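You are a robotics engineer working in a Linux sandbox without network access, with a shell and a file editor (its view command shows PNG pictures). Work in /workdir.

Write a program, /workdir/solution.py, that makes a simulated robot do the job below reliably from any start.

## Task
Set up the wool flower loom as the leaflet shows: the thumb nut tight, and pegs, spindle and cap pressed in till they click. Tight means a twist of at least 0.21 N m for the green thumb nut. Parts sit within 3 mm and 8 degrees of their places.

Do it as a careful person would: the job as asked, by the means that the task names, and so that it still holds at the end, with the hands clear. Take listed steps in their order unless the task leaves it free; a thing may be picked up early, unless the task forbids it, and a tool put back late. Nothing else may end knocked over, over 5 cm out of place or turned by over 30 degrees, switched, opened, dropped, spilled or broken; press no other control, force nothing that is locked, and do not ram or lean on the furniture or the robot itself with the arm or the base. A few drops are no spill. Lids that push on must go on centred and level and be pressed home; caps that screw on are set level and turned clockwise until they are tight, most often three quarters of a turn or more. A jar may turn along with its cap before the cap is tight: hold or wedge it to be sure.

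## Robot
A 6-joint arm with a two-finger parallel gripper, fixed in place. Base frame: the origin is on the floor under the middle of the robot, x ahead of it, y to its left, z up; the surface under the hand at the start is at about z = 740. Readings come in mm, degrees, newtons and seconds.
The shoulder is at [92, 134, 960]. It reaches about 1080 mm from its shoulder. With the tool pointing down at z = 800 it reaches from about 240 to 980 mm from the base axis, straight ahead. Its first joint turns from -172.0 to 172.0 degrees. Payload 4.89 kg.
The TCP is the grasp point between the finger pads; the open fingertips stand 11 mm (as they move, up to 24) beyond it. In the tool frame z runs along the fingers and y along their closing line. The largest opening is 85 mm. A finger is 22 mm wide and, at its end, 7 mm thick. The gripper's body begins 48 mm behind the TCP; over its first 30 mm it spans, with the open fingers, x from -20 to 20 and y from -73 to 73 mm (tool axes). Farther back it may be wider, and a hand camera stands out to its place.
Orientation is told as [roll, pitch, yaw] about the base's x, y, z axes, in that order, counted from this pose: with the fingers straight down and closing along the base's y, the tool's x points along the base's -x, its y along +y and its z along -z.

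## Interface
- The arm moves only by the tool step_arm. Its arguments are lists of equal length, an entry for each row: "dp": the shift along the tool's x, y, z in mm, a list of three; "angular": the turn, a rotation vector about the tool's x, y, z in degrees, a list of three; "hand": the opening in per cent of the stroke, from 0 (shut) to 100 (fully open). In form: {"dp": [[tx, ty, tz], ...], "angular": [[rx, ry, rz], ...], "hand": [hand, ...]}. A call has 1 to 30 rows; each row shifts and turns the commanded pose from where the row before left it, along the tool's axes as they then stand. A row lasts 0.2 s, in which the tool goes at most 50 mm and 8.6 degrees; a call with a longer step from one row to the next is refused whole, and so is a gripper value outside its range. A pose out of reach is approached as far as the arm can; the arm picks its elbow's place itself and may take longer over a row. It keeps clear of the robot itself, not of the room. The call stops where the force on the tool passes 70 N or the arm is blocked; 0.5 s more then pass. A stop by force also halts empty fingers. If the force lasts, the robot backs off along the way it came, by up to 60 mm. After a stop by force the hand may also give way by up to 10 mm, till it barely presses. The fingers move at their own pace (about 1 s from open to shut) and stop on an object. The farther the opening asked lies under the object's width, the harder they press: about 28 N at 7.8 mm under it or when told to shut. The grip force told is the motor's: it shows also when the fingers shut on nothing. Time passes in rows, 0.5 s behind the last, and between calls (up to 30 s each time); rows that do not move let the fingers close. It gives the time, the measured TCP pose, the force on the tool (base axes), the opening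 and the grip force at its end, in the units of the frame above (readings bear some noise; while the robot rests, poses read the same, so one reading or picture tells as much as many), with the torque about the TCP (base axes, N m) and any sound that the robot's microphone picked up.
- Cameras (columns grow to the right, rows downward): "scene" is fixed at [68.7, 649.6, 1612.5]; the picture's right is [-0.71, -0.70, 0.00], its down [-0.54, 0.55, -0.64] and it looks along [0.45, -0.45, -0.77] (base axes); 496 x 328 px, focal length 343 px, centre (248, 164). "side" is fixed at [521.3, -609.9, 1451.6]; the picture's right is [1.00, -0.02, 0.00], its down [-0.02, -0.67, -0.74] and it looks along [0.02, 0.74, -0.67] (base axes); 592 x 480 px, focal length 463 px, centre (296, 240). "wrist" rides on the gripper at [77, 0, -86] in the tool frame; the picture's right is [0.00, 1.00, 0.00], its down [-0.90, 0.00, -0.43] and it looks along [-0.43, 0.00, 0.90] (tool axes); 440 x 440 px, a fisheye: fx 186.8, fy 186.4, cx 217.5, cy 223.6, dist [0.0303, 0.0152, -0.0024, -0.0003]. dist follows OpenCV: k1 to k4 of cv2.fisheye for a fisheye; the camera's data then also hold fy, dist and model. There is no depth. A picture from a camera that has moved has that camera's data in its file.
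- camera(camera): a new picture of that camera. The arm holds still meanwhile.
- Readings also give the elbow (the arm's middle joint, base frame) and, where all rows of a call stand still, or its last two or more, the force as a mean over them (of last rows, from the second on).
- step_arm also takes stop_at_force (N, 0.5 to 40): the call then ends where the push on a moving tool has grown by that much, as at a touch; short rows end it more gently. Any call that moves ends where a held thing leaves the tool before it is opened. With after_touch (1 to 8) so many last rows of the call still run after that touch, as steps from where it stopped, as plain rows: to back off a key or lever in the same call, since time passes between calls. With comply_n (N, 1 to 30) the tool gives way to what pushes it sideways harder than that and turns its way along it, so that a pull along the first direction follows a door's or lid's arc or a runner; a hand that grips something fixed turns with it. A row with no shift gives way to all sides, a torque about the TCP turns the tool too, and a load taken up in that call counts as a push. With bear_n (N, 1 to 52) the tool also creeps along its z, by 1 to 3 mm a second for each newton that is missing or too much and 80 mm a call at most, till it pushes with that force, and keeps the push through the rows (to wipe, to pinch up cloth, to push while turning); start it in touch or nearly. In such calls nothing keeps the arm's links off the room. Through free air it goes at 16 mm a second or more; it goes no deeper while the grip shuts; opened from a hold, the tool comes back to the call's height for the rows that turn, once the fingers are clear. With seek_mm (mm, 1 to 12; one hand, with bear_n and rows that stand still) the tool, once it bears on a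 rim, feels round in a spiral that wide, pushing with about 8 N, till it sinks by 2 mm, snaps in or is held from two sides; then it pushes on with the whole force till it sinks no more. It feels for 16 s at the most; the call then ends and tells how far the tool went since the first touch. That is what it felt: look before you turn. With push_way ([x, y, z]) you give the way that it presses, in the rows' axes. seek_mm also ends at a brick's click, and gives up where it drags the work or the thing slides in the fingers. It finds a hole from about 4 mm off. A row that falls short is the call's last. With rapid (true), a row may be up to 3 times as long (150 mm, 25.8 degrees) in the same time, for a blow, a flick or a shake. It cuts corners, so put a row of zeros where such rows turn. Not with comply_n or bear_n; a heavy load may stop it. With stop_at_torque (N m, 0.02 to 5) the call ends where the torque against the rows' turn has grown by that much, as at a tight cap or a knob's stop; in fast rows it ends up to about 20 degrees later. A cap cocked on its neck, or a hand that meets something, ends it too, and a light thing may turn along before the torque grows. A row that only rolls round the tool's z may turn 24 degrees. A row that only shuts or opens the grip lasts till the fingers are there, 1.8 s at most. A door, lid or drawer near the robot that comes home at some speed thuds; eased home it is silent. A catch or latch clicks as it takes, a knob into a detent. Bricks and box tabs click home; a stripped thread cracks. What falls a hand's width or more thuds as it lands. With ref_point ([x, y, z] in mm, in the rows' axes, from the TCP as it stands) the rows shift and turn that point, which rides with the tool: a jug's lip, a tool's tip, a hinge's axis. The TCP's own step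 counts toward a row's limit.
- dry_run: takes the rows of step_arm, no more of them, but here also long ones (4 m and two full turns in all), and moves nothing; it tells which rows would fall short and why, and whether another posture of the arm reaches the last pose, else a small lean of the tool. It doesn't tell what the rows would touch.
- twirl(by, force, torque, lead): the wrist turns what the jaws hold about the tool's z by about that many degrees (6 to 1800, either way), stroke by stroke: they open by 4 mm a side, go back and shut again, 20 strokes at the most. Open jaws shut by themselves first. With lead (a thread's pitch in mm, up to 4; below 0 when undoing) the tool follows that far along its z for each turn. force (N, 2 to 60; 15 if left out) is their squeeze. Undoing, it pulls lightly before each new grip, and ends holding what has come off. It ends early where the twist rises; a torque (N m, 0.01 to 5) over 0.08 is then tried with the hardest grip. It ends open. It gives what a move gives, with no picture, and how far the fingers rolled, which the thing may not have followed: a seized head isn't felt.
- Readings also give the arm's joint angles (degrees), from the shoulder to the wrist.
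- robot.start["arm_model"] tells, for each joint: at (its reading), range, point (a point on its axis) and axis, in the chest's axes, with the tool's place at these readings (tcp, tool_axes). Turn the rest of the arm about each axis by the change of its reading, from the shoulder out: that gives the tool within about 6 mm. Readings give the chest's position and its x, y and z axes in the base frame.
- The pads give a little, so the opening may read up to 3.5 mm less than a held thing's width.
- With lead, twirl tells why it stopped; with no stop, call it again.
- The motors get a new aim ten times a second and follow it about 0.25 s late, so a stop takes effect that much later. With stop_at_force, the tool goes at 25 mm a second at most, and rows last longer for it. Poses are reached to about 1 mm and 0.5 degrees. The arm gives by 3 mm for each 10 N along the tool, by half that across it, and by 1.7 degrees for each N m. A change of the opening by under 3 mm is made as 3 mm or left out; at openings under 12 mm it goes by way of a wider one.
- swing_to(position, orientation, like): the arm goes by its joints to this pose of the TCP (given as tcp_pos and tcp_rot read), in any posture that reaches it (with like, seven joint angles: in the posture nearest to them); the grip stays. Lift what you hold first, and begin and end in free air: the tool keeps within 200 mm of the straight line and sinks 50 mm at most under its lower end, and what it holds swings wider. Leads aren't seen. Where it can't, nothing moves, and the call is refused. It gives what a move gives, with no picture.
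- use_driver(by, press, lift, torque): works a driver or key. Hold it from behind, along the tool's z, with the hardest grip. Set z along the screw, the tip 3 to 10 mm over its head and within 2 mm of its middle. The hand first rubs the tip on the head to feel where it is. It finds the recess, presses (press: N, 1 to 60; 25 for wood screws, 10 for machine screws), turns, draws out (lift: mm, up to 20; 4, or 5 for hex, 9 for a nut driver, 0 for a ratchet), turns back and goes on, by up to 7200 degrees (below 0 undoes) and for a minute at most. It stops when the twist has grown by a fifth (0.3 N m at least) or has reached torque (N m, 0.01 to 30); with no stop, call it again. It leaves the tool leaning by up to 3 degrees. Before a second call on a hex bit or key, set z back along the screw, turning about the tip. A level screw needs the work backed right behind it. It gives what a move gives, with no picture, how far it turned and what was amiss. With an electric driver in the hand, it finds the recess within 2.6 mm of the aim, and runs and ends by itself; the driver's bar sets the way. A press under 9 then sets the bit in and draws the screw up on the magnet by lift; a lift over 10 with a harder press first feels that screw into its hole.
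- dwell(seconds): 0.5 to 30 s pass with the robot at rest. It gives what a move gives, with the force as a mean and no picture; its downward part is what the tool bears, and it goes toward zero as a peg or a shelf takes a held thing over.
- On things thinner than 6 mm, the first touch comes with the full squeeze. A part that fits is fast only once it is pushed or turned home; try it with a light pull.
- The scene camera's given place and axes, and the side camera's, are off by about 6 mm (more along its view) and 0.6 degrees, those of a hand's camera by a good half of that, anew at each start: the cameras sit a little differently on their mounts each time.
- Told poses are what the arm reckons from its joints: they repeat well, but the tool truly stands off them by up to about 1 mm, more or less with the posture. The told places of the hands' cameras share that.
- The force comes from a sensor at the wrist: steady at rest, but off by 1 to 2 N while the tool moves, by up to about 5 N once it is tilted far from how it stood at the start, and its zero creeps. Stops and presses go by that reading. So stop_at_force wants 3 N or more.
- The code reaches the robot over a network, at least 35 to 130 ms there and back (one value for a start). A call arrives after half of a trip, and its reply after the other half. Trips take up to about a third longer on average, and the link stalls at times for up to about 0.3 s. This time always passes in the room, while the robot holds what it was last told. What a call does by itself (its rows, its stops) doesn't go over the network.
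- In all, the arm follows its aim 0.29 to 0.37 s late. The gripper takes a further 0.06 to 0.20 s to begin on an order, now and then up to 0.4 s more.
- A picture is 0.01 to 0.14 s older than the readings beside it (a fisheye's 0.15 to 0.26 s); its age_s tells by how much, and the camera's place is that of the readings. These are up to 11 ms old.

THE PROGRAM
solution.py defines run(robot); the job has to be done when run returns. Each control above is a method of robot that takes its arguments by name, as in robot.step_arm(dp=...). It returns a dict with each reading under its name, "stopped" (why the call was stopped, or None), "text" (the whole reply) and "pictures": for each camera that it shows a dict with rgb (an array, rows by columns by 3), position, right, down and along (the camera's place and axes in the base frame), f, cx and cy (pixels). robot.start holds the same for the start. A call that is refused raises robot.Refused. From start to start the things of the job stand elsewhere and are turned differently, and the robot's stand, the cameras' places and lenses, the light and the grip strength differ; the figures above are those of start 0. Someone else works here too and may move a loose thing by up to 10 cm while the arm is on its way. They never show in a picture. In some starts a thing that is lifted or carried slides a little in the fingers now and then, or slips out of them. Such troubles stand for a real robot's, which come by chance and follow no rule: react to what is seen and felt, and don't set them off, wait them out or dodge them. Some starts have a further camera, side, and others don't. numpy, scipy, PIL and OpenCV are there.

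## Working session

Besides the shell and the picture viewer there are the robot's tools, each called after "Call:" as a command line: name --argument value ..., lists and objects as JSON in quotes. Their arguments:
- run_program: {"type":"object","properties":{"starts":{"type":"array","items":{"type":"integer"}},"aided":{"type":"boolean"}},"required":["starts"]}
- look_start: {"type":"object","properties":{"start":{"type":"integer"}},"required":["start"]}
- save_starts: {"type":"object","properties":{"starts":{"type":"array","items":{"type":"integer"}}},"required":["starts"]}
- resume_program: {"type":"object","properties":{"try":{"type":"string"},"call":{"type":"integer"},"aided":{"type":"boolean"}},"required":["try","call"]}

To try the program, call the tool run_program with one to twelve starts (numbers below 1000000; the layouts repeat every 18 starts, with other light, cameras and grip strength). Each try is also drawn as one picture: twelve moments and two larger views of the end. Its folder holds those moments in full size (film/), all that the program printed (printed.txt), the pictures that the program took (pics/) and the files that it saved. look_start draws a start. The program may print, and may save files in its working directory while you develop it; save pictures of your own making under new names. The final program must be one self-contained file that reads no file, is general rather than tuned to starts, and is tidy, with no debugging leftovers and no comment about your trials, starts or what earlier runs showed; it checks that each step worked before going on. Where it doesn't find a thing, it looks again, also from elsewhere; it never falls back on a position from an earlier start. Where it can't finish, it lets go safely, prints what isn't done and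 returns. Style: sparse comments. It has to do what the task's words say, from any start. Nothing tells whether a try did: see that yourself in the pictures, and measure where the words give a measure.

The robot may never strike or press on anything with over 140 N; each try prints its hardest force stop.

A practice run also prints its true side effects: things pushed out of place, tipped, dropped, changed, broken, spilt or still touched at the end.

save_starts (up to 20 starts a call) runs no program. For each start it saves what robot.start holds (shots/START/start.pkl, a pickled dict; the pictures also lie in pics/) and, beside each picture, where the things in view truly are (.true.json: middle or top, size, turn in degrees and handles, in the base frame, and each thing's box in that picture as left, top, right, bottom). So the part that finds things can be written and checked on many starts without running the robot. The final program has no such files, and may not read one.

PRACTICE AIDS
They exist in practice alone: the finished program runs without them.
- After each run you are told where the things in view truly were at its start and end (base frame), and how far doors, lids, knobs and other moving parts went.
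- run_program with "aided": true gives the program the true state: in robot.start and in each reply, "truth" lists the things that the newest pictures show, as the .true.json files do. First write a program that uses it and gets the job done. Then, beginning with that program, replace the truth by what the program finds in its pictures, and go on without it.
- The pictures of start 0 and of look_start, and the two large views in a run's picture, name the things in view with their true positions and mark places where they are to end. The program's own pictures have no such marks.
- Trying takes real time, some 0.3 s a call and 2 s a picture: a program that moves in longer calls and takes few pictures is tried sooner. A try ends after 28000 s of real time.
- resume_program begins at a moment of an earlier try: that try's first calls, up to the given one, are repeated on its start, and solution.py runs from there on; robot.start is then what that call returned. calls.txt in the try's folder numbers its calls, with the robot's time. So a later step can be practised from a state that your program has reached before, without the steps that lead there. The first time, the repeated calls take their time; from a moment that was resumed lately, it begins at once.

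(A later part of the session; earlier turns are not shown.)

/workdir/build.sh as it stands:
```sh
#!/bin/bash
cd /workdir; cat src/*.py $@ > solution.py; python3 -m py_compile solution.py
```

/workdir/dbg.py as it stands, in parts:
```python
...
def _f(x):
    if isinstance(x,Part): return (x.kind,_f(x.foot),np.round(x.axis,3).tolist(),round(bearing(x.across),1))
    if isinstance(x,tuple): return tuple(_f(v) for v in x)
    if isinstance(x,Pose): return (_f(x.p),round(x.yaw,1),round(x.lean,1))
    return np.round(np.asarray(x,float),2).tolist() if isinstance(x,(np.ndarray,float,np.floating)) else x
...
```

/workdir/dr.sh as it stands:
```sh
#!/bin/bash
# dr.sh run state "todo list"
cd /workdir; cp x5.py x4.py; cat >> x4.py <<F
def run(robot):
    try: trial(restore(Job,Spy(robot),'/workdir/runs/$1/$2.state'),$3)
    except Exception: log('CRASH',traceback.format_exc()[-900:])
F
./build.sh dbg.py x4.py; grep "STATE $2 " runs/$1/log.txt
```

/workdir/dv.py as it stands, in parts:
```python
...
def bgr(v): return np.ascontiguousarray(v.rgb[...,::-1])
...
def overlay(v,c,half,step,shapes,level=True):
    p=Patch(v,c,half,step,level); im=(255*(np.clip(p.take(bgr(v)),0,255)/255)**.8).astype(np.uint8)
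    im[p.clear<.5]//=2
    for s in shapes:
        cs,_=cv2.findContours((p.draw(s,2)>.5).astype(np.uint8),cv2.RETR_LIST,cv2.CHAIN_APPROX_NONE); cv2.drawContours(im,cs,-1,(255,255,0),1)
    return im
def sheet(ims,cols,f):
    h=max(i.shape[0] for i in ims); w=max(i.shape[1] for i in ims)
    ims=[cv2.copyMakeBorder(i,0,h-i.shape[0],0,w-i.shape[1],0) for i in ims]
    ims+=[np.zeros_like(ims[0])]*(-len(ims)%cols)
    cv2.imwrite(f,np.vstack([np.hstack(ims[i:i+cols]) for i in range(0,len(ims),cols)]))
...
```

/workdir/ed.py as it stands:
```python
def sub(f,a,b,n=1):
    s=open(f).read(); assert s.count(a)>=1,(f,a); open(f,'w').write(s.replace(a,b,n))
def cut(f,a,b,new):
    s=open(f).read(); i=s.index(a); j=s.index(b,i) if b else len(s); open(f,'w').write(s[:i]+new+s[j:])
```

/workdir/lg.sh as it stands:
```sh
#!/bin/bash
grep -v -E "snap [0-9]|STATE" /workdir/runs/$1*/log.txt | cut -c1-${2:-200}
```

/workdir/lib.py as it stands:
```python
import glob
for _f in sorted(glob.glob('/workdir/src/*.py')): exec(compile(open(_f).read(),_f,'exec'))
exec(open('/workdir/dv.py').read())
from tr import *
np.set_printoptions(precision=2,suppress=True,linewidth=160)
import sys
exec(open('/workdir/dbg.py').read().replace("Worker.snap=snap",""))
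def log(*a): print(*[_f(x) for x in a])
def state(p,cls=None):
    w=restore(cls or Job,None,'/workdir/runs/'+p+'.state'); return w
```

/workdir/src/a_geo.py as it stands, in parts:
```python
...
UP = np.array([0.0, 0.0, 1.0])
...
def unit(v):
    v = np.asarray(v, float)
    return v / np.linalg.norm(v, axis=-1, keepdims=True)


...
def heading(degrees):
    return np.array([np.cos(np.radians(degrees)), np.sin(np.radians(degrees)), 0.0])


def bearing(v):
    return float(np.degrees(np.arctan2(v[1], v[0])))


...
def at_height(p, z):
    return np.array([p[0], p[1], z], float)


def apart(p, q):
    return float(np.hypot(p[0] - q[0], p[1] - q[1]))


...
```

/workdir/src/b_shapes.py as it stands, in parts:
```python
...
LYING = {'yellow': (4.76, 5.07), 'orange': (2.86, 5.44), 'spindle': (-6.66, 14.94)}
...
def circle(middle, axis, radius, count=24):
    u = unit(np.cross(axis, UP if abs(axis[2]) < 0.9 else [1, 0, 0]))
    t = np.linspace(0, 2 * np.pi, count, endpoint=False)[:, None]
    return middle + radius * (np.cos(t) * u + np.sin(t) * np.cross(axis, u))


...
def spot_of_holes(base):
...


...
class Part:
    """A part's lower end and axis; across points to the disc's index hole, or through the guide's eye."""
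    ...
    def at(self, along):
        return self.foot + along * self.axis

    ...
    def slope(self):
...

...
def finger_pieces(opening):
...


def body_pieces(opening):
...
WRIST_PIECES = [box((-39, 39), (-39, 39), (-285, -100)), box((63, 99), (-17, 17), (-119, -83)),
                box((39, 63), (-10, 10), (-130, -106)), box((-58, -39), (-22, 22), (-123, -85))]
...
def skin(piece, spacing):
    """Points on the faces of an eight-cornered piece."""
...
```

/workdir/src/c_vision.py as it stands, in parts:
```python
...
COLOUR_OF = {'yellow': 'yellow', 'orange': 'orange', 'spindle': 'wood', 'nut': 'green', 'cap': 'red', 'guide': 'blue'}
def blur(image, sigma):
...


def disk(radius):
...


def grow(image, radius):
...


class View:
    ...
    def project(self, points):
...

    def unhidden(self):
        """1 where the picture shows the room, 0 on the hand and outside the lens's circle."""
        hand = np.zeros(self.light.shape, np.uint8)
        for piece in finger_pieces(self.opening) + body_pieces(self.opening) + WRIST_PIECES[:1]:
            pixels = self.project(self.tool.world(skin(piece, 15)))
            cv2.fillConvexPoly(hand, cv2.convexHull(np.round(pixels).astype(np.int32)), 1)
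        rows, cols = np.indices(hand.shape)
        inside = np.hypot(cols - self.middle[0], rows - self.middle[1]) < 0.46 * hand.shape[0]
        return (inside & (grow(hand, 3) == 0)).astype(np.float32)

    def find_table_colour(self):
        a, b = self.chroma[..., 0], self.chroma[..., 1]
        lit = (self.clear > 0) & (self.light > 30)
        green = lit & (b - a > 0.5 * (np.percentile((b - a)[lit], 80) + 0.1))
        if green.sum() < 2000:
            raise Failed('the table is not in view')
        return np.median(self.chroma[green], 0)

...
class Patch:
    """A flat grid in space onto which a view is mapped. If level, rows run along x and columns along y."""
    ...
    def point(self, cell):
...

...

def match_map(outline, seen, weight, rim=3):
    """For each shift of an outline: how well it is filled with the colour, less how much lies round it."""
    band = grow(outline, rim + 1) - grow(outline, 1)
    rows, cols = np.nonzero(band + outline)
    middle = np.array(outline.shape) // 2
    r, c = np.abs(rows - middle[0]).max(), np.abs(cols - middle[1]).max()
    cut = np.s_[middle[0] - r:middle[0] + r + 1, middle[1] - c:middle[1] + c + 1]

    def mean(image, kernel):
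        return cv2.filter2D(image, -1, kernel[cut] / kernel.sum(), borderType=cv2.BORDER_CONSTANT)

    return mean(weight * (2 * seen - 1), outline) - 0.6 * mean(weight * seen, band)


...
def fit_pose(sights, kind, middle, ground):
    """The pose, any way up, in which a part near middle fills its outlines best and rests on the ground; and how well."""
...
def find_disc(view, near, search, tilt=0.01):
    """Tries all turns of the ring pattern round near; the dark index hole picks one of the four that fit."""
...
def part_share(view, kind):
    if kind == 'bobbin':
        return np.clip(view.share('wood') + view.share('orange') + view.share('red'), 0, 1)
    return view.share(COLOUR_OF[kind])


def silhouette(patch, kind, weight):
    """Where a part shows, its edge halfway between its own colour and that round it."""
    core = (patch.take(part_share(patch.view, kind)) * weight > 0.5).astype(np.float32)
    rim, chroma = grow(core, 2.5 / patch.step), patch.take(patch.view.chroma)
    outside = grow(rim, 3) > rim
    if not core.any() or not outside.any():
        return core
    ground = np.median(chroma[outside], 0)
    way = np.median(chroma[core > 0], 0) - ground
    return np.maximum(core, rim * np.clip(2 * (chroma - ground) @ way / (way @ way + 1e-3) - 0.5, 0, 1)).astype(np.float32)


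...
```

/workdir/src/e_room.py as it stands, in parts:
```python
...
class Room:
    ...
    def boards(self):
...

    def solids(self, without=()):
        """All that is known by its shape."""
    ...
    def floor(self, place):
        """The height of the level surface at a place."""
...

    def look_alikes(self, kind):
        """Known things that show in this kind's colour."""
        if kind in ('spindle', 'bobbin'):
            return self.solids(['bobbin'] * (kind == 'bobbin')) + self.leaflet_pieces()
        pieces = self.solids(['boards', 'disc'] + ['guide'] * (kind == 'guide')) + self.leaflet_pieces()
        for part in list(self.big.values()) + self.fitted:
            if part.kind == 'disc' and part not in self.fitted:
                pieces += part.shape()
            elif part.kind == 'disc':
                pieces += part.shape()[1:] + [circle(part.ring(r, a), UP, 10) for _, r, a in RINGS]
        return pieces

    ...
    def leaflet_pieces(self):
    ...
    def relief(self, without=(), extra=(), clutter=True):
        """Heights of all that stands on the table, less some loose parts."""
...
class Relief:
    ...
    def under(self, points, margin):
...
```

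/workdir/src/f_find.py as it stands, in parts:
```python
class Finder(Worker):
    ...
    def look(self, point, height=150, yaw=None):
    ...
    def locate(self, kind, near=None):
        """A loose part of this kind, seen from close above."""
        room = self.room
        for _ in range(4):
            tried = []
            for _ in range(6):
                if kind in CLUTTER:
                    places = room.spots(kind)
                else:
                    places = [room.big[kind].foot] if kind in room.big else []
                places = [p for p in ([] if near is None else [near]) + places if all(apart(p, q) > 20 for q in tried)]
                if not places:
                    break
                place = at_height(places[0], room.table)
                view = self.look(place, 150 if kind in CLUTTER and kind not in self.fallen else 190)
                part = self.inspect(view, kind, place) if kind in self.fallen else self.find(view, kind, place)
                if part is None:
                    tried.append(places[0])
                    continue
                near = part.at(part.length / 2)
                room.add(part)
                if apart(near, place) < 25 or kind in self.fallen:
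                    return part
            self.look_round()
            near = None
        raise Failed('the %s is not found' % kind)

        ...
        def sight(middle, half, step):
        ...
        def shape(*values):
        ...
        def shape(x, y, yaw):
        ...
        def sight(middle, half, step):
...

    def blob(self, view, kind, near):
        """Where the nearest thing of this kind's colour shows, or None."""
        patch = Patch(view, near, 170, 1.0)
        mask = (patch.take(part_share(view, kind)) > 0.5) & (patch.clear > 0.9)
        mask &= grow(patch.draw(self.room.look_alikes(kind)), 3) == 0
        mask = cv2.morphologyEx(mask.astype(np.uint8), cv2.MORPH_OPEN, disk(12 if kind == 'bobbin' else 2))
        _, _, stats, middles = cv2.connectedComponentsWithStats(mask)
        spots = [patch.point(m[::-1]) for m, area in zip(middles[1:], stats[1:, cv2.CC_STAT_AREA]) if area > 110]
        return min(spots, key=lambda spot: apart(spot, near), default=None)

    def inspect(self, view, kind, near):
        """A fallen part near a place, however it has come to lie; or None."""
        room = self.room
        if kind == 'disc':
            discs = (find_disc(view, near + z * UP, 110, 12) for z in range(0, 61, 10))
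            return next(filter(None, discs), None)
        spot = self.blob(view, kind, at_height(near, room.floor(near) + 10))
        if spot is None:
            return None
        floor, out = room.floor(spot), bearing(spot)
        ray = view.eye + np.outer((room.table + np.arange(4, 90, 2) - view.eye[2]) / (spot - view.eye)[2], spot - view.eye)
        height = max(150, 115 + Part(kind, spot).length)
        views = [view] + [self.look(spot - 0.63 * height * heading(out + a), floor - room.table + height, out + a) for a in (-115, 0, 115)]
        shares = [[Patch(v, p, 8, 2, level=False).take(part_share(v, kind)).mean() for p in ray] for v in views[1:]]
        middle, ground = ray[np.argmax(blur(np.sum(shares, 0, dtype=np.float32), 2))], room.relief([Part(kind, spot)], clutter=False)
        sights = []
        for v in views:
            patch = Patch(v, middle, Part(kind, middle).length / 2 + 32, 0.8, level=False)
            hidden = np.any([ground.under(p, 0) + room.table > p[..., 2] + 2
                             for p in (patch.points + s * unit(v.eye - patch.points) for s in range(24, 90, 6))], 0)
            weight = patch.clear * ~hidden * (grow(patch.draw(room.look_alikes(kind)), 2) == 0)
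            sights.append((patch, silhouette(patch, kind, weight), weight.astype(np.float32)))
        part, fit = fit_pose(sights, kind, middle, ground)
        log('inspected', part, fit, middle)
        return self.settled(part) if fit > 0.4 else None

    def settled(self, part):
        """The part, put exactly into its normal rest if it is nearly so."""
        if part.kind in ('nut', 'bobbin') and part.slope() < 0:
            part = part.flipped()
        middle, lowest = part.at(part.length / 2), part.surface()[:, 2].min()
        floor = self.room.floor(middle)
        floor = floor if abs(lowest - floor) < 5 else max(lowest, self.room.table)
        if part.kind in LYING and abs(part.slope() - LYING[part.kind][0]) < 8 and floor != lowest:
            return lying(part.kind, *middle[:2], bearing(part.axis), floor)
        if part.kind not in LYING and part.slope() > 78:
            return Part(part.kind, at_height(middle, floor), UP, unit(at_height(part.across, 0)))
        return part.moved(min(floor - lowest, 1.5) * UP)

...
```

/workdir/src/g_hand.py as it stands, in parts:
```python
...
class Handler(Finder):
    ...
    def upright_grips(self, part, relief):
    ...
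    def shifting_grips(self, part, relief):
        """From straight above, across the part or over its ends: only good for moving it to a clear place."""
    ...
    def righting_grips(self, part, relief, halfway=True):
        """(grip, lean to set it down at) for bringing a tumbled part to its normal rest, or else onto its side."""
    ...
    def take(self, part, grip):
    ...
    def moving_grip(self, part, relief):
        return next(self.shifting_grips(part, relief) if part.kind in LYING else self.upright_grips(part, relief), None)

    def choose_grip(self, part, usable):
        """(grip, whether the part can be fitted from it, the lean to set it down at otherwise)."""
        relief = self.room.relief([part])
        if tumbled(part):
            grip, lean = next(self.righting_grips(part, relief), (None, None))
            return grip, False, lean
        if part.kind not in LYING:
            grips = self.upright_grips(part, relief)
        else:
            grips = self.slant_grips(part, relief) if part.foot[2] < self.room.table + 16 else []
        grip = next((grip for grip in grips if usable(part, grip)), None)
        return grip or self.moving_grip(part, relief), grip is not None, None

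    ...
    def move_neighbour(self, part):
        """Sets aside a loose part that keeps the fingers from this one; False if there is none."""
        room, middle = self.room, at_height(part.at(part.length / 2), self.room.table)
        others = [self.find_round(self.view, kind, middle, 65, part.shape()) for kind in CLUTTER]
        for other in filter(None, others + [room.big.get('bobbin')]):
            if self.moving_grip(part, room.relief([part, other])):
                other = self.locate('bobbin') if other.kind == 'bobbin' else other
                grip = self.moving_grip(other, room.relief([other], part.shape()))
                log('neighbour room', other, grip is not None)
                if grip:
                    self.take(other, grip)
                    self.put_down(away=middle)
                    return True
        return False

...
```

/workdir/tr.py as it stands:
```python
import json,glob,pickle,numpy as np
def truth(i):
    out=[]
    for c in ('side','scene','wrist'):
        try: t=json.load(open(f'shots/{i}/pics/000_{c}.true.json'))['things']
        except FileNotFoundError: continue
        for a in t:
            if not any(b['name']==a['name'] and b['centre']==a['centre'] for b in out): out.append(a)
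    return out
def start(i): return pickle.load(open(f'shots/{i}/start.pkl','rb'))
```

View /workdir/v/a.png

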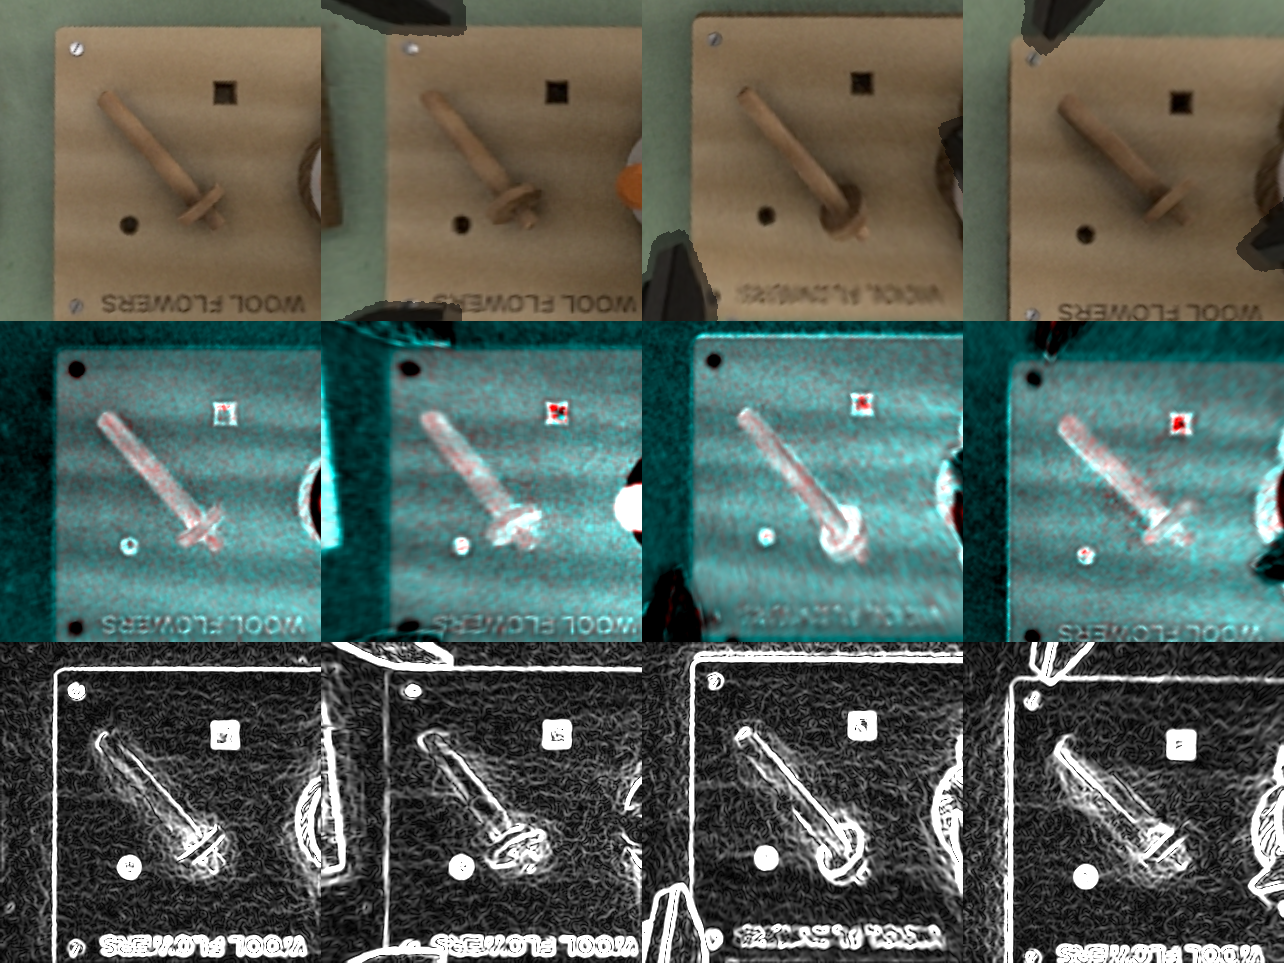

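```bash
cd /workdir && cat > e1.py <<'E'
from ed import *
cut('src/c_vision.py','    def unhidden(self):','    def find_table_colour','''    def cover(self, pieces):
        """1 on the pixels that show eight-cornered pieces."""
        mask = np.zeros(self.light.shape, np.uint8)
        for piece in pieces:
            cv2.fillConvexPoly(mask, cv2.convexHull(np.round(self.project(skin(piece, 15))).astype(np.int32)), 1)
        return mask

    def unhidden(self):
        """1 where the picture shows the room, 0 on the hand and outside the lens's circle."""
        hand = self.cover(map(self.tool.world, finger_pieces(self.opening) + body_pieces(self.opening) + WRIST_PIECES[:1]))
        rows, cols = np.indices(hand.shape)
        inside = np.hypot(cols - self.middle[0], rows - self.middle[1]) < 0.46 * hand.shape[0]
        return (inside & (grow(hand, 3) == 0)).astype(np.float32)

''')
sub('src/c_vision.py','''def match_map(''','''class Wool:
    """Stands in for a patch, and draws of a bobbin only the wool that its nearer flange leaves in sight."""

    def __init__(self, patch):
        self.patch = patch

    def draw(self, pieces, fine=1):
        flange = min(pieces[::2], key=lambda piece: np.linalg.norm(piece.mean(0) - self.patch.view.eye))
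        return self.patch.draw(pieces[1:2], fine) * (1 - 0.99 * self.patch.draw([flange], fine))


def match_map(''')
sub('src/c_vision.py','''def silhouette(patch, kind, weight):
    """Where a part shows, its edge halfway between its own colour and that round it."""
    core = (patch.take(part_share(patch.view, kind)) * weight > 0.5).astype(np.float32)
''','''def fallen_share(view, kind, boards):
    """Against the wooden boards a bobbin shows by its wool, and the spindle by being redder."""
    share = view.share('orange' if kind == 'bobbin' else COLOUR_OF[kind])
    for piece in boards if kind == 'spindle' else ():
        top = (grow(1 - view.cover([np.repeat(piece[1::2], 2, 0)]), 2) == 0) & (share * view.clear > 0.5)
        if top.any():
            red, lit = blur(view.chroma[..., 0], 0.7), view.light > 0.35 * np.median(view.light[top])
            redder = np.clip((red - np.median(red[top]) - 0.03) / 0.05, 0, 1) * lit
            share = (share * np.where(top, redder, 1 - grow(view.cover([piece]), 2))).astype(np.float32)
    return share


def silhouette(patch, share, weight):
    """Where a part shows, its edge halfway between its own colour and that round it."""
    core = (patch.take(share) * weight > 0.5).astype(np.float32)
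''')
sub('src/e_room.py','''    def look_alikes(self, kind):
        """Known things that show in this kind's colour."""
        if kind in ('spindle', 'bobbin'):
            return self.solids(['bobbin'] * (kind == 'bobbin')) + self.leaflet_pieces()''','''    def look_alikes(self, kind, without=()):
        """Known things that show in this kind's colour."""
        if kind in ('spindle', 'bobbin'):
            return self.solids([kind, *without]) + self.leaflet_pieces()''')
cut('src/f_find.py','    def blob(self','    def settled(','''    def blob(self, view, kind, near):
        """Where the nearest thing of a fallen part's colour shows, or None."""
        patch = Patch(view, at_height(near, self.room.floor(near) + 10), 170, 1.0)
        mask = (patch.take(fallen_share(view, kind, self.room.boards())) > 0.5) & (patch.clear > 0.9)
        mask &= grow(patch.draw(self.room.look_alikes(kind, ['boards'])), 3) == 0
        mask = cv2.morphologyEx(mask.astype(np.uint8), cv2.MORPH_OPEN, disk(2))
        _, _, stats, middles = cv2.connectedComponentsWithStats(mask)
        large = stats[:, cv2.CC_STAT_AREA] > (300 if kind in ('spindle', 'bobbin') else 110)
        return min((patch.point(m[::-1]) for m in middles[1:][large[1:]]), key=lambda spot: apart(spot, near), default=None)

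    def look_aslant(self, kind, spot, side):
        height, yaw = max(150, 115 + Part(kind, spot).length), bearing(spot) + side
        return self.look(spot - 0.63 * height * heading(yaw), self.room.floor(spot) - self.room.table + height, yaw)

    def inspect(self, view, kind, near):
        """A fallen part near a place, however it has come to lie; or None."""
        room = self.room
        if kind == 'disc':
            discs = (find_disc(view, near + z * UP, 110, 12) for z in range(0, 61, 10))
            return next(filter(None, discs), None)
        if self.blob(view, kind, near) is None:
            view = self.look_aslant(kind, near, 0)
        spot = self.blob(view, kind, near)
        if spot is None:
            return None
        ray = view.eye + np.outer((room.table + np.arange(4, 90, 2) - view.eye[2]) / (spot - view.eye)[2], spot - view.eye)
        views = [view] + [self.look_aslant(kind, spot, side) for side in (-115, 0, 115)]
        shares = [fallen_share(v, kind, room.boards()) for v in views]
        filled = [[Patch(v, p, 12, 2, level=False).take(share).mean() for p in ray] for v, share in zip(views, shares)]
        middle = ray[np.argmax(blur(np.sum(filled, 0, dtype=np.float32), 2))]
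        ground, sights = room.relief([Part(kind, spot)], clutter=False), []
        for v, share in zip(views, shares):
            patch = Patch(v, middle, Part(kind, middle).length / 2 + 32, 0.8, level=False)
            hidden = np.any([ground.under(p, 0) + room.table > p[..., 2] + 2
                             for p in (patch.points + s * unit(v.eye - patch.points) for s in range(24, 90, 6))], 0)
            weight = patch.clear * ~hidden * (grow(patch.draw(room.look_alikes(kind, ['boards'])), 2) == 0)
            sights.append((Wool(patch) if kind == 'bobbin' else patch, silhouette(patch, share, weight), weight.astype(np.float32)))
        part, fit = fit_pose(sights, kind, middle, ground)
        log('inspected', part, fit, middle)
        return self.settled(part) if fit > 0.4 else None

''')
sub('src/f_find.py','''                places = [p for p in ([] if near''','''                if kind in self.fallen:
                    places += [spot_of_holes(room.base)] + ([] if room.block is None else [room.block[:3]])
                places = [p for p in ([] if near''')
sub('src/g_hand.py',"return next(self.shifting_grips(part, relief) if part.kind in LYING else self.upright_grips(part, relief), None)","return next(self.upright_grips(part, relief) if part.slope() > 60 else self.shifting_grips(part, relief), None)")
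sub('src/g_hand.py','''            grip, lean = next(self.righting_grips(part, relief), (None, None))
            return grip, False, lean''','''            grip, lean = next(self.righting_grips(part, relief), (None, None))
            return grip or self.moving_grip(part, relief), False, lean''')
sub('src/g_hand.py',"others + [room.big.get('bobbin')])","others + [room.big.get('bobbin')] * (part.kind != 'bobbin'))")
E
python3 e1.py; cat > t7.py <<'E'
from lib import *
from lib import _f
import time
vs=views('035_start16')[-5:]
w=state('035_start16/end')
it=iter(vs[1:]); w.look=lambda *a:next(it)
print(_f(w.inspect(vs[0],'spindle',np.array([645,270,740.]))))
vs=views('033_start16'); w=state('026_start16/s11'); w.room.big.pop('bobbin')
for first,near in ((3,[499,346,740]),(8,[520,266,740]),(17,[420,380,740]),(22,[420,380,740]),(32,[650,60,740])):
    it=iter(vs[first:first+3]+vs[first:first+3]); w.look=lambda *a:next(it)
    t=time.time(); print(_f(w.inspect(vs[first-1],'bobbin',np.array(near,float))),time.time()-t)
E
python3 t7.py
```

```text
poses [(0.747, [-0.74, -0.67, -0.1]), (0.513, [0.74, 0.67, 0.1]), (0.382, [-0.75, -0.52, 0.4]), (0.312, [-0.39, -0.6, -0.69]), (0.415, [0.66, 0.63, 0.41]), (0.513, [0.74, 0.67, 0.1])]
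inspected ('spindle', [677.47, 290.34, 774.47], [-0.739, -0.665, -0.103], 132.8) 0.75 [648.62, 264.47, 761.9]
('spindle', [677.43, 290.29, 776.84], [-0.738, -0.664, -0.116], -48.0)
poses [(0.463, [0.04, -0.07, -1.0]), (0.195, [-0.03, 0.33, 0.94]), (0.31, [0.0, 0.12, -0.99]), (0.391, [-0.2, -0.02, 0.98]), (0.395, [0.24, 0.1, -0.97]), (0.463, [-0.04, 0.07, 1.0])]
inspected ('bobbin', [499.4, 346.73, 798.28], [0.043, -0.07, -0.997], 156.4) 0.46 [500.2, 342.91, 743.9]
('bobbin', [500.7, 344.64, 739.9], [0.0, 0.0, 1.0], 156.4) 4.381401300430298
poses [(0.777, [-1.0, 0.07, 0.04]), (0.775, [1.0, -0.04, -0.06]), (0.741, [0.99, -0.08, -0.15]), (0.421, [0.42, 0.31, 0.85]), (0.526, [-0.65, -0.32, -0.69]), (0.777, [1.0, -0.07, -0.04])]
inspected ('bobbin', [549.5, 263.43, 760.78], [-0.997, 0.072, 0.042], 86.2) 0.78 [516.14, 265.8, 769.9]
('bobbin', [549.5, 263.43, 762.28], [-0.997, 0.072, 0.042], 86.2) 4.602415561676025
poses [(0.714, [0.98, 0.07, 0.18]), (0.713, [-0.98, -0.07, -0.17]), (0.701, [-0.98, -0.01, -0.2]), (0.757, [1.0, -0.01, -0.04]), (0.581, [-0.71, 0.07, 0.7]), (0.714, [-0.98, -0.07, -0.18])]
inspected ('bobbin', [387.67, 379.13, 762.2], [0.999, -0.012, -0.037], -91.4) 0.76 [419.79, 379.57, 765.9]
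('bobbin', [447.62, 378.42, 761.46], [-0.999, 0.012, 0.037], -91.4) 4.504965305328369
None 0.045928955078125
poses [(0.369, [-0.94, 0.23, -0.27]), (0.757, [-0.09, -0.03, 1.0]), (0.67, [0.31, -0.32, -0.89]), (0.61, [0.03, 0.23, 0.97]), (0.736, [0.15, -0.2, -0.97]), (0.369, [0.94, -0.23, 0.27])]
inspected ('bobbin', [653.6, 75.33, 756.23], [-0.094, -0.033, 0.995], 88.9) 0.76 [655.35, 63.72, 773.9]
('bobbin', [650.79, 74.33, 753.85], [0.0, 0.0, 1.0], 88.9) 4.402260780334473
```

```bash
cd /workdir && cat > e1.py <<'E'
from ed import *
cut('src/c_vision.py','class Wool:','def match_map(','''class Wool:
    """Stands in for a patch: against the boards it draws of a bobbin only the wool that is in sight."""

    def __init__(self, patch, boards):
        self.patch, self.boards = patch, patch.draw(boards)

    def draw(self, pieces, fine=1):
        flange = min(pieces[::2], key=lambda piece: np.linalg.norm(piece.mean(0) - self.patch.view.eye))
        wool = self.patch.draw(pieces[1:2], fine) * (1 - 0.99 * self.patch.draw([flange], fine))
        return self.boards * wool + (1 - self.boards) * self.patch.draw(pieces, fine)


''')
sub('src/c_vision.py','''    share = view.share('orange' if kind == 'bobbin' else COLOUR_OF[kind])
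''','''    if kind == 'bobbin':
        wool = np.clip((view.chroma[..., 0] - view.table_colour[0] - 0.48) / 0.12, 0, 1) * (1 - view.share('red'))
        return np.clip(wool + view.share('wood') * (1 - grow(view.cover(boards), 2)), 0, 1).astype(np.float32)
    share = view.share(COLOUR_OF[kind])
''')
sub('src/f_find.py',"Wool(patch) if","Wool(patch, room.boards()) if")
E
python3 e1.py; python3 t7.py
```

```text
poses [(0.747, [-0.74, -0.67, -0.1]), (0.513, [0.74, 0.67, 0.1]), (0.382, [-0.75, -0.52, 0.4]), (0.312, [-0.39, -0.6, -0.69]), (0.415, [0.66, 0.63, 0.41]), (0.513, [0.74, 0.67, 0.1])]
inspected ('spindle', [677.47, 290.34, 774.47], [-0.739, -0.665, -0.103], 132.8) 0.75 [648.62, 264.47, 761.9]
('spindle', [677.43, 290.29, 776.84], [-0.738, -0.664, -0.116], -48.0)
poses [(0.949, [0.0, 0.01, -1.0]), (0.949, [-0.0, -0.01, 1.0]), (0.949, [-0.0, -0.01, 1.0]), (0.685, [-0.35, -0.25, 0.9]), (0.949, [0.0, 0.01, -1.0]), (0.949, [-0.0, -0.01, 1.0])]
inspected ('bobbin', [499.29, 346.41, 738.86], [-0.002, -0.006, 1.0], 18.1) 0.95 [502.17, 353.96, 765.9]
('bobbin', [499.23, 346.21, 739.9], [0.0, 0.0, 1.0], 18.1) 5.835359573364258
poses [(0.946, [-1.0, 0.03, -0.02]), (0.946, [1.0, -0.03, 0.02]), (0.946, [-1.0, 0.03, -0.02]), (0.946, [1.0, -0.03, 0.02]), (0.946, [-1.0, 0.03, -0.01]), (0.946, [1.0, -0.03, 0.02])]
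inspected ('bobbin', [551.46, 264.97, 763.62], [-1.0, 0.026, -0.013], 88.4) 0.95 [516.14, 266.34, 761.9]
('bobbin', [491.49, 266.56, 763.9], [1.0, -0.026, 0.013], 88.4) 6.365355491638184
poses [(0.791, [-0.92, 0.18, -0.35]), (0.696, [0.73, -0.32, 0.6]), (0.945, [-1.0, 0.03, -0.02]), (0.946, [1.0, -0.02, 0.02]), (0.618, [-0.02, 0.41, -0.91]), (0.791, [0.92, -0.18, 0.35])]
inspected ('bobbin', [388.5, 380.94, 762.07], [1.0, -0.025, 0.016], -91.1) 0.95 [439.15, 379.58, 751.9]
('bobbin', [388.5, 380.94, 763.57], [1.0, -0.025, 0.016], -91.1) 6.395988464355469
poses [(0.962, [0.0, 0.01, -1.0]), (0.962, [-0.0, -0.01, 1.0]), (0.962, [0.0, 0.01, -1.0]), (0.962, [-0.0, -0.01, 1.0]), (0.962, [0.0, 0.01, -1.0]), (0.962, [-0.0, -0.01, 1.0])]
inspected ('bobbin', [419.4, 379.84, 799.06], [0.002, 0.008, -1.0], -178.3) 0.96 [418.7, 379.41, 769.9]
('bobbin', [419.44, 380.08, 739.9], [0.0, 0.0, 1.0], -178.3) 5.906954050064087
poses [(0.773, [0.0, -0.02, 1.0]), (0.773, [-0.0, 0.02, -1.0]), (0.361, [-0.61, 0.15, -0.78]), (0.347, [0.64, -0.08, 0.77]), (0.61, [-0.11, -0.12, 0.99]), (0.773, [-0.0, 0.02, -1.0])]
inspected ('bobbin', [654.71, 71.17, 819.34], [-0.004, 0.016, -1.0], -172.1) 0.77 [656.93, 63.31, 773.9]
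('bobbin', [654.58, 71.66, 759.9], [0.0, 0.0, 1.0], -172.1) 6.047368764877319
```

```bash
cd /workdir && ./dr.sh 026_start16 s11 "[('bobbin',(0,-280),0,70),('bobbin',(-35,-70),0,70),('bobbin',(-35,-70),0,58),('bobbin',(-60,-260),-50,60)]"
```

```text
[410] STATE s11 call 410
```

Call:
resume_program --try "026_start16" --call 410

```text
start 16: the program ran to its end; ended at 1409 s after 146 calls; force stops 0; side effects: none; picture: runs/036_start16/film.png
truly, at the start (base frame, mm): white petal disc middle [701.0, 616.0, 755.0], turned 164.0 degrees; orange wool bobbin middle [558.0, 626.0, 770.0], turned -159.0 degrees; blue yarn guide middle [682.0, 31.0, 782.0], turned -82.0 degrees; green thumb nut middle [552.0, 479.0, 748.0], turned -131.0 degrees; orange loom peg middle [558.0, -32.0, 747.0], turned 139.0 degrees; orange loom peg middle [539.0, 223.0, 747.0], turned 33.0 degrees; orange loom peg middle [673.0, -48.0, 747.0], turned -148.0 degrees; orange loom peg middle [556.0, 41.0, 747.0], turned -174.0 degrees; yellow loom peg middle [763.0, 436.0, 747.0], turned 152.0 degrees; yellow loom peg middle [564.0, 198.0, 747.0], turned -151.0 degrees; yellow loom peg middle [677.0, -104.0, 747.0], turned 61.0 degrees; yellow loom peg middle [785.0, 258.0, 747.0], turned 86.0 degrees; wooden spindle middle [765.0, 379.0, 750.0], turned -165.0 degrees; red spindle cap middle [742.0, 120.0, 750.0], turned 158.0 degrees; peg block middle [635.0, 67.0, 750.0], turned -82.0 degrees
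truly, at the end (base frame, mm): white petal disc middle [655.0, 405.0, 777.0], turned -90.0 degrees; orange wool bobbin middle [621.0, 93.0, 784.0], turned 98.0 degrees; blue yarn guide middle [682.0, 31.0, 782.0], turned -82.0 degrees; green thumb nut middle [655.0, 405.0, 800.0], turned -141.0 degrees; orange loom peg middle [713.0, 405.0, 793.0], turned -18.0 degrees; orange loom peg middle [597.0, 405.0, 793.0], turned 43.0 degrees; orange loom peg middle [655.0, 347.0, 793.0], turned -122.0 degrees; orange loom peg middle [655.0, 463.0, 793.0], turned 92.0 degrees; yellow loom peg middle [689.0, 372.0, 785.0], turned -8.0 degrees; yellow loom peg middle [622.0, 372.0, 785.0], turned -109.0 degrees; yellow loom peg middle [688.0, 439.0, 785.0], turned 91.0 degrees; yellow loom peg middle [622.0, 438.0, 785.0], turned 106.0 degrees; wooden spindle middle [680.0, 245.0, 794.0], turned 87.0 degrees; red spindle cap middle [742.0, 120.0, 750.0], turned 158.0 degrees; peg block middle [635.0, 67.0, 750.0], turned -82.0 degrees; leaflet middle [949.0, 286.0, 873.0], turned -94.0 degrees
```

```bash
cd /workdir && ./lg.sh 036 150 | grep -v -E "still|touch|poses|not found"; ./dr.sh 026_start16 s0 "[('disc',(-80,-90),0,60),('disc',(0,40),0,90),('disc',(-10,-190),0,60),('disc',(-170,0),35,90),('disc',(20,75),10,100)]"
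```

```text
[410] ===== DROP bobbin (0, -280) 0 70
[413] found bobbin 0.89 [557.31, 626.45] 0.97 739.9
[413] fetch ('bobbin', [557.31, 626.45, 739.9], [0.0, 0.0, 1.0], 0.0) True None (48.34, 0.0, 64, 48)
[419] gripped bobbin 48 46.8 39.6 [0.49, -0.35, 0.03]
[427] ===== DROP bobbin (-35, -70) 0 70
[437] inspected ('bobbin', [654.32, 69.99, 819.12], [-0.016, 0.001, -1.0], -24.6) 0.76 [656.72, 70.78, 761.9]
[437] fetch ('bobbin', [653.84, 70.03, 759.9], [0.0, 0.0, 1.0], -24.6) True None (-23.89, 0.0, 64, 48)
[443] gripped bobbin 48 47.2 39.3 [-0.24, -0.13, 0.93]
[452] ===== DROP bobbin (-35, -70) 0 58
[460] inspected ('bobbin', [498.27, 280.62, 799.02], [-0.003, 0.004, -1.0], -176.9) 0.95 [499.08, 280.97, 771.9]
[460] fetch ('bobbin', [498.17, 280.75, 739.9], [0.0, 0.0, 1.0], -176.9) True None (29.4, 0.0, 64, 48)
[466] gripped bobbin 48 47.2 39.3 [-0.27, 0.45, 0.83]
[472] ===== DROP bobbin (-60, -260) -50 60
[481] inspected ('bobbin', [621.17, 281.29, 784.88], [-0.959, -0.277, -0.054], 106.6) 0.92 [586.48, 271.03, 795.9]
[481] fetch ('bobbin', [563.61, 264.67, 783.13], [0.959, 0.277, 0.054], 106.6) False -58.1 (-0.0, 35.0, 60, 48)
[487] gripped bobbin 48 43.6 39.2 [-0.24, 0.2, 0.9]
[500] inspected ('bobbin', [499.99, 340.64, 799.06], [-0.002, 0.007, -1.0], 71.7) 0.95 [500.81, 340.29, 769.9]
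[500] fetch ('bobbin', [499.94, 340.86, 739.9], [0.0, 0.0, 1.0], 71.7) True None (34.29, 0.0, 64, 48)
[505] gripped bobbin 48 47.2 39.2 [0.16, 0.34, 0.33]
[511] FAULT the arm was stopped on its way: stopped in row 3: the held thing left the tool; the commanded pose is now the measured one
[514] ===== DROP bobbin (-60, -260) -50 60
[522] inspected ('bobbin', [590.42, 92.31, 782.54], [0.99, 0.139, -0.01], -82.4) 0.82 [624.8, 97.03, 785.9]
[522] fetch ('bobbin', [649.84, 100.64, 783.42], [-0.99, -0.139, 0.01], -82.4) False -59.4 (180.0, 30.0, 60, 48)
[528] gripped bobbin 48 43.6 38.5 [0.1, -0.1, 0.5]
[541] inspected ('bobbin', [501.15, 179.28, 799.2], [-0.007, 0.006, -1.0], -88.0) 0.96 [502.37, 179.66, 767.9]
[541] fetch ('bobbin', [500.93, 179.45, 739.9], [0.0, 0.0, 1.0], -88.0) True None (19.71, 0.0, 64, 48)
[547] gripped bobbin 48 46.8 38.7 [-0.23, 0.05, 0.13]
[553] FAULT the arm was stopped on its way: stopped in row 3: the held thing left the tool; the commanded pose is now the measured one
[556] FAILED the arm was stopped on its way: stopped in row 3: the held thing left the tool; the commanded pose is now the measured one
[32] STATE s0 call 32
```

Call:
resume_program --try "026_start16" --call 32

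```text
start 16: the program ran to its end; ended at 479 s after 258 calls; force stops 0; side effects: none; picture: runs/037_start16/film.png
truly, at the start (base frame, mm): white petal disc middle [701.0, 616.0, 755.0], turned 164.0 degrees; orange wool bobbin middle [558.0, 626.0, 770.0], turned -159.0 degrees; blue yarn guide middle [682.0, 31.0, 782.0], turned -82.0 degrees; green thumb nut middle [552.0, 479.0, 748.0], turned -131.0 degrees; orange loom peg middle [558.0, -32.0, 747.0], turned 139.0 degrees; orange loom peg middle [539.0, 223.0, 747.0], turned 33.0 degrees; orange loom peg middle [673.0, -48.0, 747.0], turned -148.0 degrees; orange loom peg middle [556.0, 41.0, 747.0], turned -174.0 degrees; yellow loom peg middle [763.0, 436.0, 747.0], turned 152.0 degrees; yellow loom peg middle [564.0, 198.0, 747.0], turned -151.0 degrees; yellow loom peg middle [677.0, -104.0, 747.0], turned 61.0 degrees; yellow loom peg middle [785.0, 258.0, 747.0], turned 86.0 degrees; wooden spindle middle [765.0, 379.0, 750.0], turned -165.0 degrees; red spindle cap middle [742.0, 120.0, 750.0], turned 158.0 degrees; peg block middle [635.0, 67.0, 750.0], turned -82.0 degrees
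truly, at the end (base frame, mm): white petal disc middle [652.0, 365.0, 805.0], turned 142.0 degrees; orange wool bobbin middle [558.0, 626.0, 770.0], turned -159.0 degrees; blue yarn guide middle [682.0, 31.0, 782.0], turned -82.0 degrees; green thumb nut middle [552.0, 479.0, 748.0], turned -131.0 degrees; orange loom peg middle [558.0, -32.0, 747.0], turned 139.0 degrees; orange loom peg middle [542.0, 219.0, 747.0], turned -51.0 degrees; orange loom peg middle [673.0, -48.0, 747.0], turned -148.0 degrees; orange loom peg middle [556.0, 41.0, 747.0], turned -174.0 degrees; yellow loom peg middle [763.0, 436.0, 747.0], turned 152.0 degrees; yellow loom peg middle [564.0, 198.0, 747.0], turned -151.0 degrees; yellow loom peg middle [677.0, -104.0, 747.0], turned 61.0 degrees; yellow loom peg middle [785.0, 258.0, 747.0], turned 86.0 degrees; wooden spindle middle [765.0, 379.0, 750.0], turned -165.0 degrees; red spindle cap middle [742.0, 120.0, 750.0], turned 158.0 degrees; leaflet middle [949.0, 286.0, 873.0], turned -94.0 degrees; peg block middle [635.0, 67.0, 750.0], turned -82.0 degrees
```

```bash
cd /workdir && ./lg.sh 037 170 | grep -v -E "touch|poses|not found" | head -70
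```

```text
[32] ===== DROP disc (-80, -90) 0 60
[34] fetch ('disc', [700.31, 616.05, 739.9], [0.0, 0.0, 1.0], -173.3) True None (37.87, 0.0, 50, 34)
[36] still [0.21, 0.03, 0.08]
[40] gripped disc 34 34.0 39.6 [0.29, 0.15, -0.1]
[46] ===== DROP disc (0, 40) 0 90
[48] fetch ('disc', [574.1, 259.73, 761.66], [-0.162, -0.0, 0.987], 169.9) False -8.53 (204.31, 0.0, 46, 34)
[50] still [0.08, -0.22, -0.08]
[54] gripped disc 34 34.4 39.5 [0.84, 0.08, -0.09]
[55] FAULT the disc was lost in lifting
[58] ===== DROP disc (0, 40) 0 90
[60] fetch ('disc', [572.29, 259.73, 761.3], [-0.167, 0.001, 0.986], 170.2) False -8.76 (-155.33, 0.0, 46, 34)
[62] still [0.25, -0.31, -0.1]
[65] gripped disc 34 34.4 40.0 [0.09, 0.25, 0.09]
[72] fetch ('disc', [420.6, 340.83, 739.55], [0.003, 0.004, 1.0], 170.0) True None (-17.74, 0.0, 50, 34)
[74] still [0.04, -0.29, -0.1]
[78] gripped disc 34 34.0 39.5 [0.44, -0.12, 0.45]
[84] ===== DROP disc (-10, -190) 0 60
[120] fetch ('disc', [652.21, 370.92, 791.33], [-0.053, -0.428, 0.902], 162.4) False 20.54 (0.0, -5.0, 46, 34)
[122] still None
[122] MISSED the disc has been moved
[126] fetch ('disc', [652.14, 371.04, 790.83], [-0.052, -0.427, 0.903], 162.4) False 20.51 (0.0, -5.0, 46, 34)
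[128] still None
[128] MISSED the disc has been moved
[132] fetch ('disc', [652.12, 370.98, 790.9], [-0.052, -0.427, 0.903], 162.3) False 20.5 (0.0, -5.0, 46, 34)
[134] still None
[134] MISSED the disc has been moved
[138] fetch ('disc', [652.13, 371.08, 791.06], [-0.053, -0.427, 0.903], 162.4) False 20.47 (0.0, -5.0, 46, 34)
[140] still None
[140] MISSED the disc has been moved
[144] fetch ('disc', [652.04, 370.97, 791.06], [-0.051, -0.428, 0.902], 162.4) False 20.53 (0.0, -5.0, 46, 34)
[146] still None
[146] MISSED the disc has been moved
[150] fetch ('disc', [652.03, 371.17, 790.9], [-0.052, -0.428, 0.902], 162.3) False 20.56 (0.0, -5.0, 46, 34)
[152] still None
[152] MISSED the disc has been moved
[156] fetch ('disc', [652.0, 371.07, 791.1], [-0.052, -0.427, 0.903], 162.4) False 20.5 (0.0, -5.0, 46, 34)
[158] still None
[158] MISSED the disc has been moved
[162] fetch ('disc', [651.91, 371.07, 790.97], [-0.051, -0.428, 0.903], 162.4) False 20.51 (0.0, -5.0, 46, 34)
[164] still None
[164] MISSED the disc has been moved
[168] fetch ('disc', [652.24, 370.8, 791.25], [-0.052, -0.427, 0.903], 162.3) False 20.5 (0.0, -5.0, 46, 34)
[170] still None
[170] MISSED the disc has been moved
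[174] fetch ('disc', [651.96, 371.06, 791.1], [-0.052, -0.428, 0.902], 162.3) False 20.51 (0.0, -5.0, 46, 34)
[176] still None
[176] MISSED the disc has been moved
[180] fetch ('disc', [652.2, 371.06, 790.99], [-0.052, -0.428, 0.902], 162.3) False 20.54 (0.0, -5.0, 46, 34)
[182] still None
[182] MISSED the disc has been moved
[186] fetch ('disc', [652.11, 371.2, 791.28], [-0.053, -0.428, 0.902], 162.3) False 20.56 (0.0, -5.0, 46, 34)
[188] still None
[188] MISSED the disc has been moved
[192] fetch ('disc', [652.04, 371.25, 791.0], [-0.052, -0.428, 0.902], 162.3) False 20.52 (0.0, -5.0, 46, 34)
[194] still None
[194] MISSED the disc has been moved
[198] fetch ('disc', [652.19, 371.08, 790.99], [-0.052, -0.427, 0.903], 162.3) False 20.5 (0.0, -5.0, 46, 34)
[200] still None
[200] MISSED the disc has been moved
[202] FAULT the disc could not be taken
[204] ===== DROP disc (-10, -190) 0 60
[206] fetch ('disc', [652.15, 371.19, 791.07], [-0.052, -0.428, 0.902], 162.4) False 20.56 (0.0, -5.0, 46, 34)
[208] still None
[208] MISSED the disc has been moved
[212] fetch ('disc', [652.06, 371.14, 791.08], [-0.052, -0.427, 0.903], 162.4) False 20.48 (0.0, -5.0, 46, 34)
[214] still None
[214] MISSED the disc has been moved
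[218] fetch ('disc', [652.29, 371.15, 791.03], [-0.053, -0.428, 0.902], 162.4) False 20.55 (0.0, -5.0, 46, 34)
[220] still None
[220] MISSED the disc has been moved
```

```bash
cd /workdir && grep "snap" runs/037_start16/log.txt | head -34| awk '{print $1,$3,$4}' | tr '\n' ';'; cat > t8.py <<'E'
from lib import *
vs=views('037_start16')
part=Part('disc',[652.14, 371.04, 790.83], unit([-0.052, -0.427, 0.903]))
idx=[i for i,v in enumerate(vs) if v.d['call'] in (86,120,122,124)]
sheet([bgr(vs[i]) for i in idx]+[overlay(vs[i],part.at(14),100,0.46,[part.shape()],False) for i in idx],len(idx),'v/a.png')
E
python3 t8.py
```

```text
[34] 1 look;[36] 2 descend;[48] 3 look;[50] 4 descend;[60] 5 look;[62] 6 descend;[72] 7 look;[74] 8 descend;[86] 9 look;[88] 10 look;[90] 11 look;[93] 12 survey;[95] 13 survey;[97] 14 survey;[100] 15 survey;[102] 16 survey;[104] 17 look;[107] 18 look;[110] 19 survey;[112] 20 survey;[114] 21 survey;[116] 22 survey;[118] 23 survey;[120] 24 look;[122] 25 descend;[126] 26 look;[128] 27 descend;[132] 28 look;[134] 29 descend;[138] 30 look;[140] 31 descend;[144] 32 look;[146] 33 descend;[150] 34 look;[ WARN:0@1.424] global loadsave.cpp:1063 imwrite_ Unsupported depth image for selected encoder is fallbacked to CV_8U.
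```

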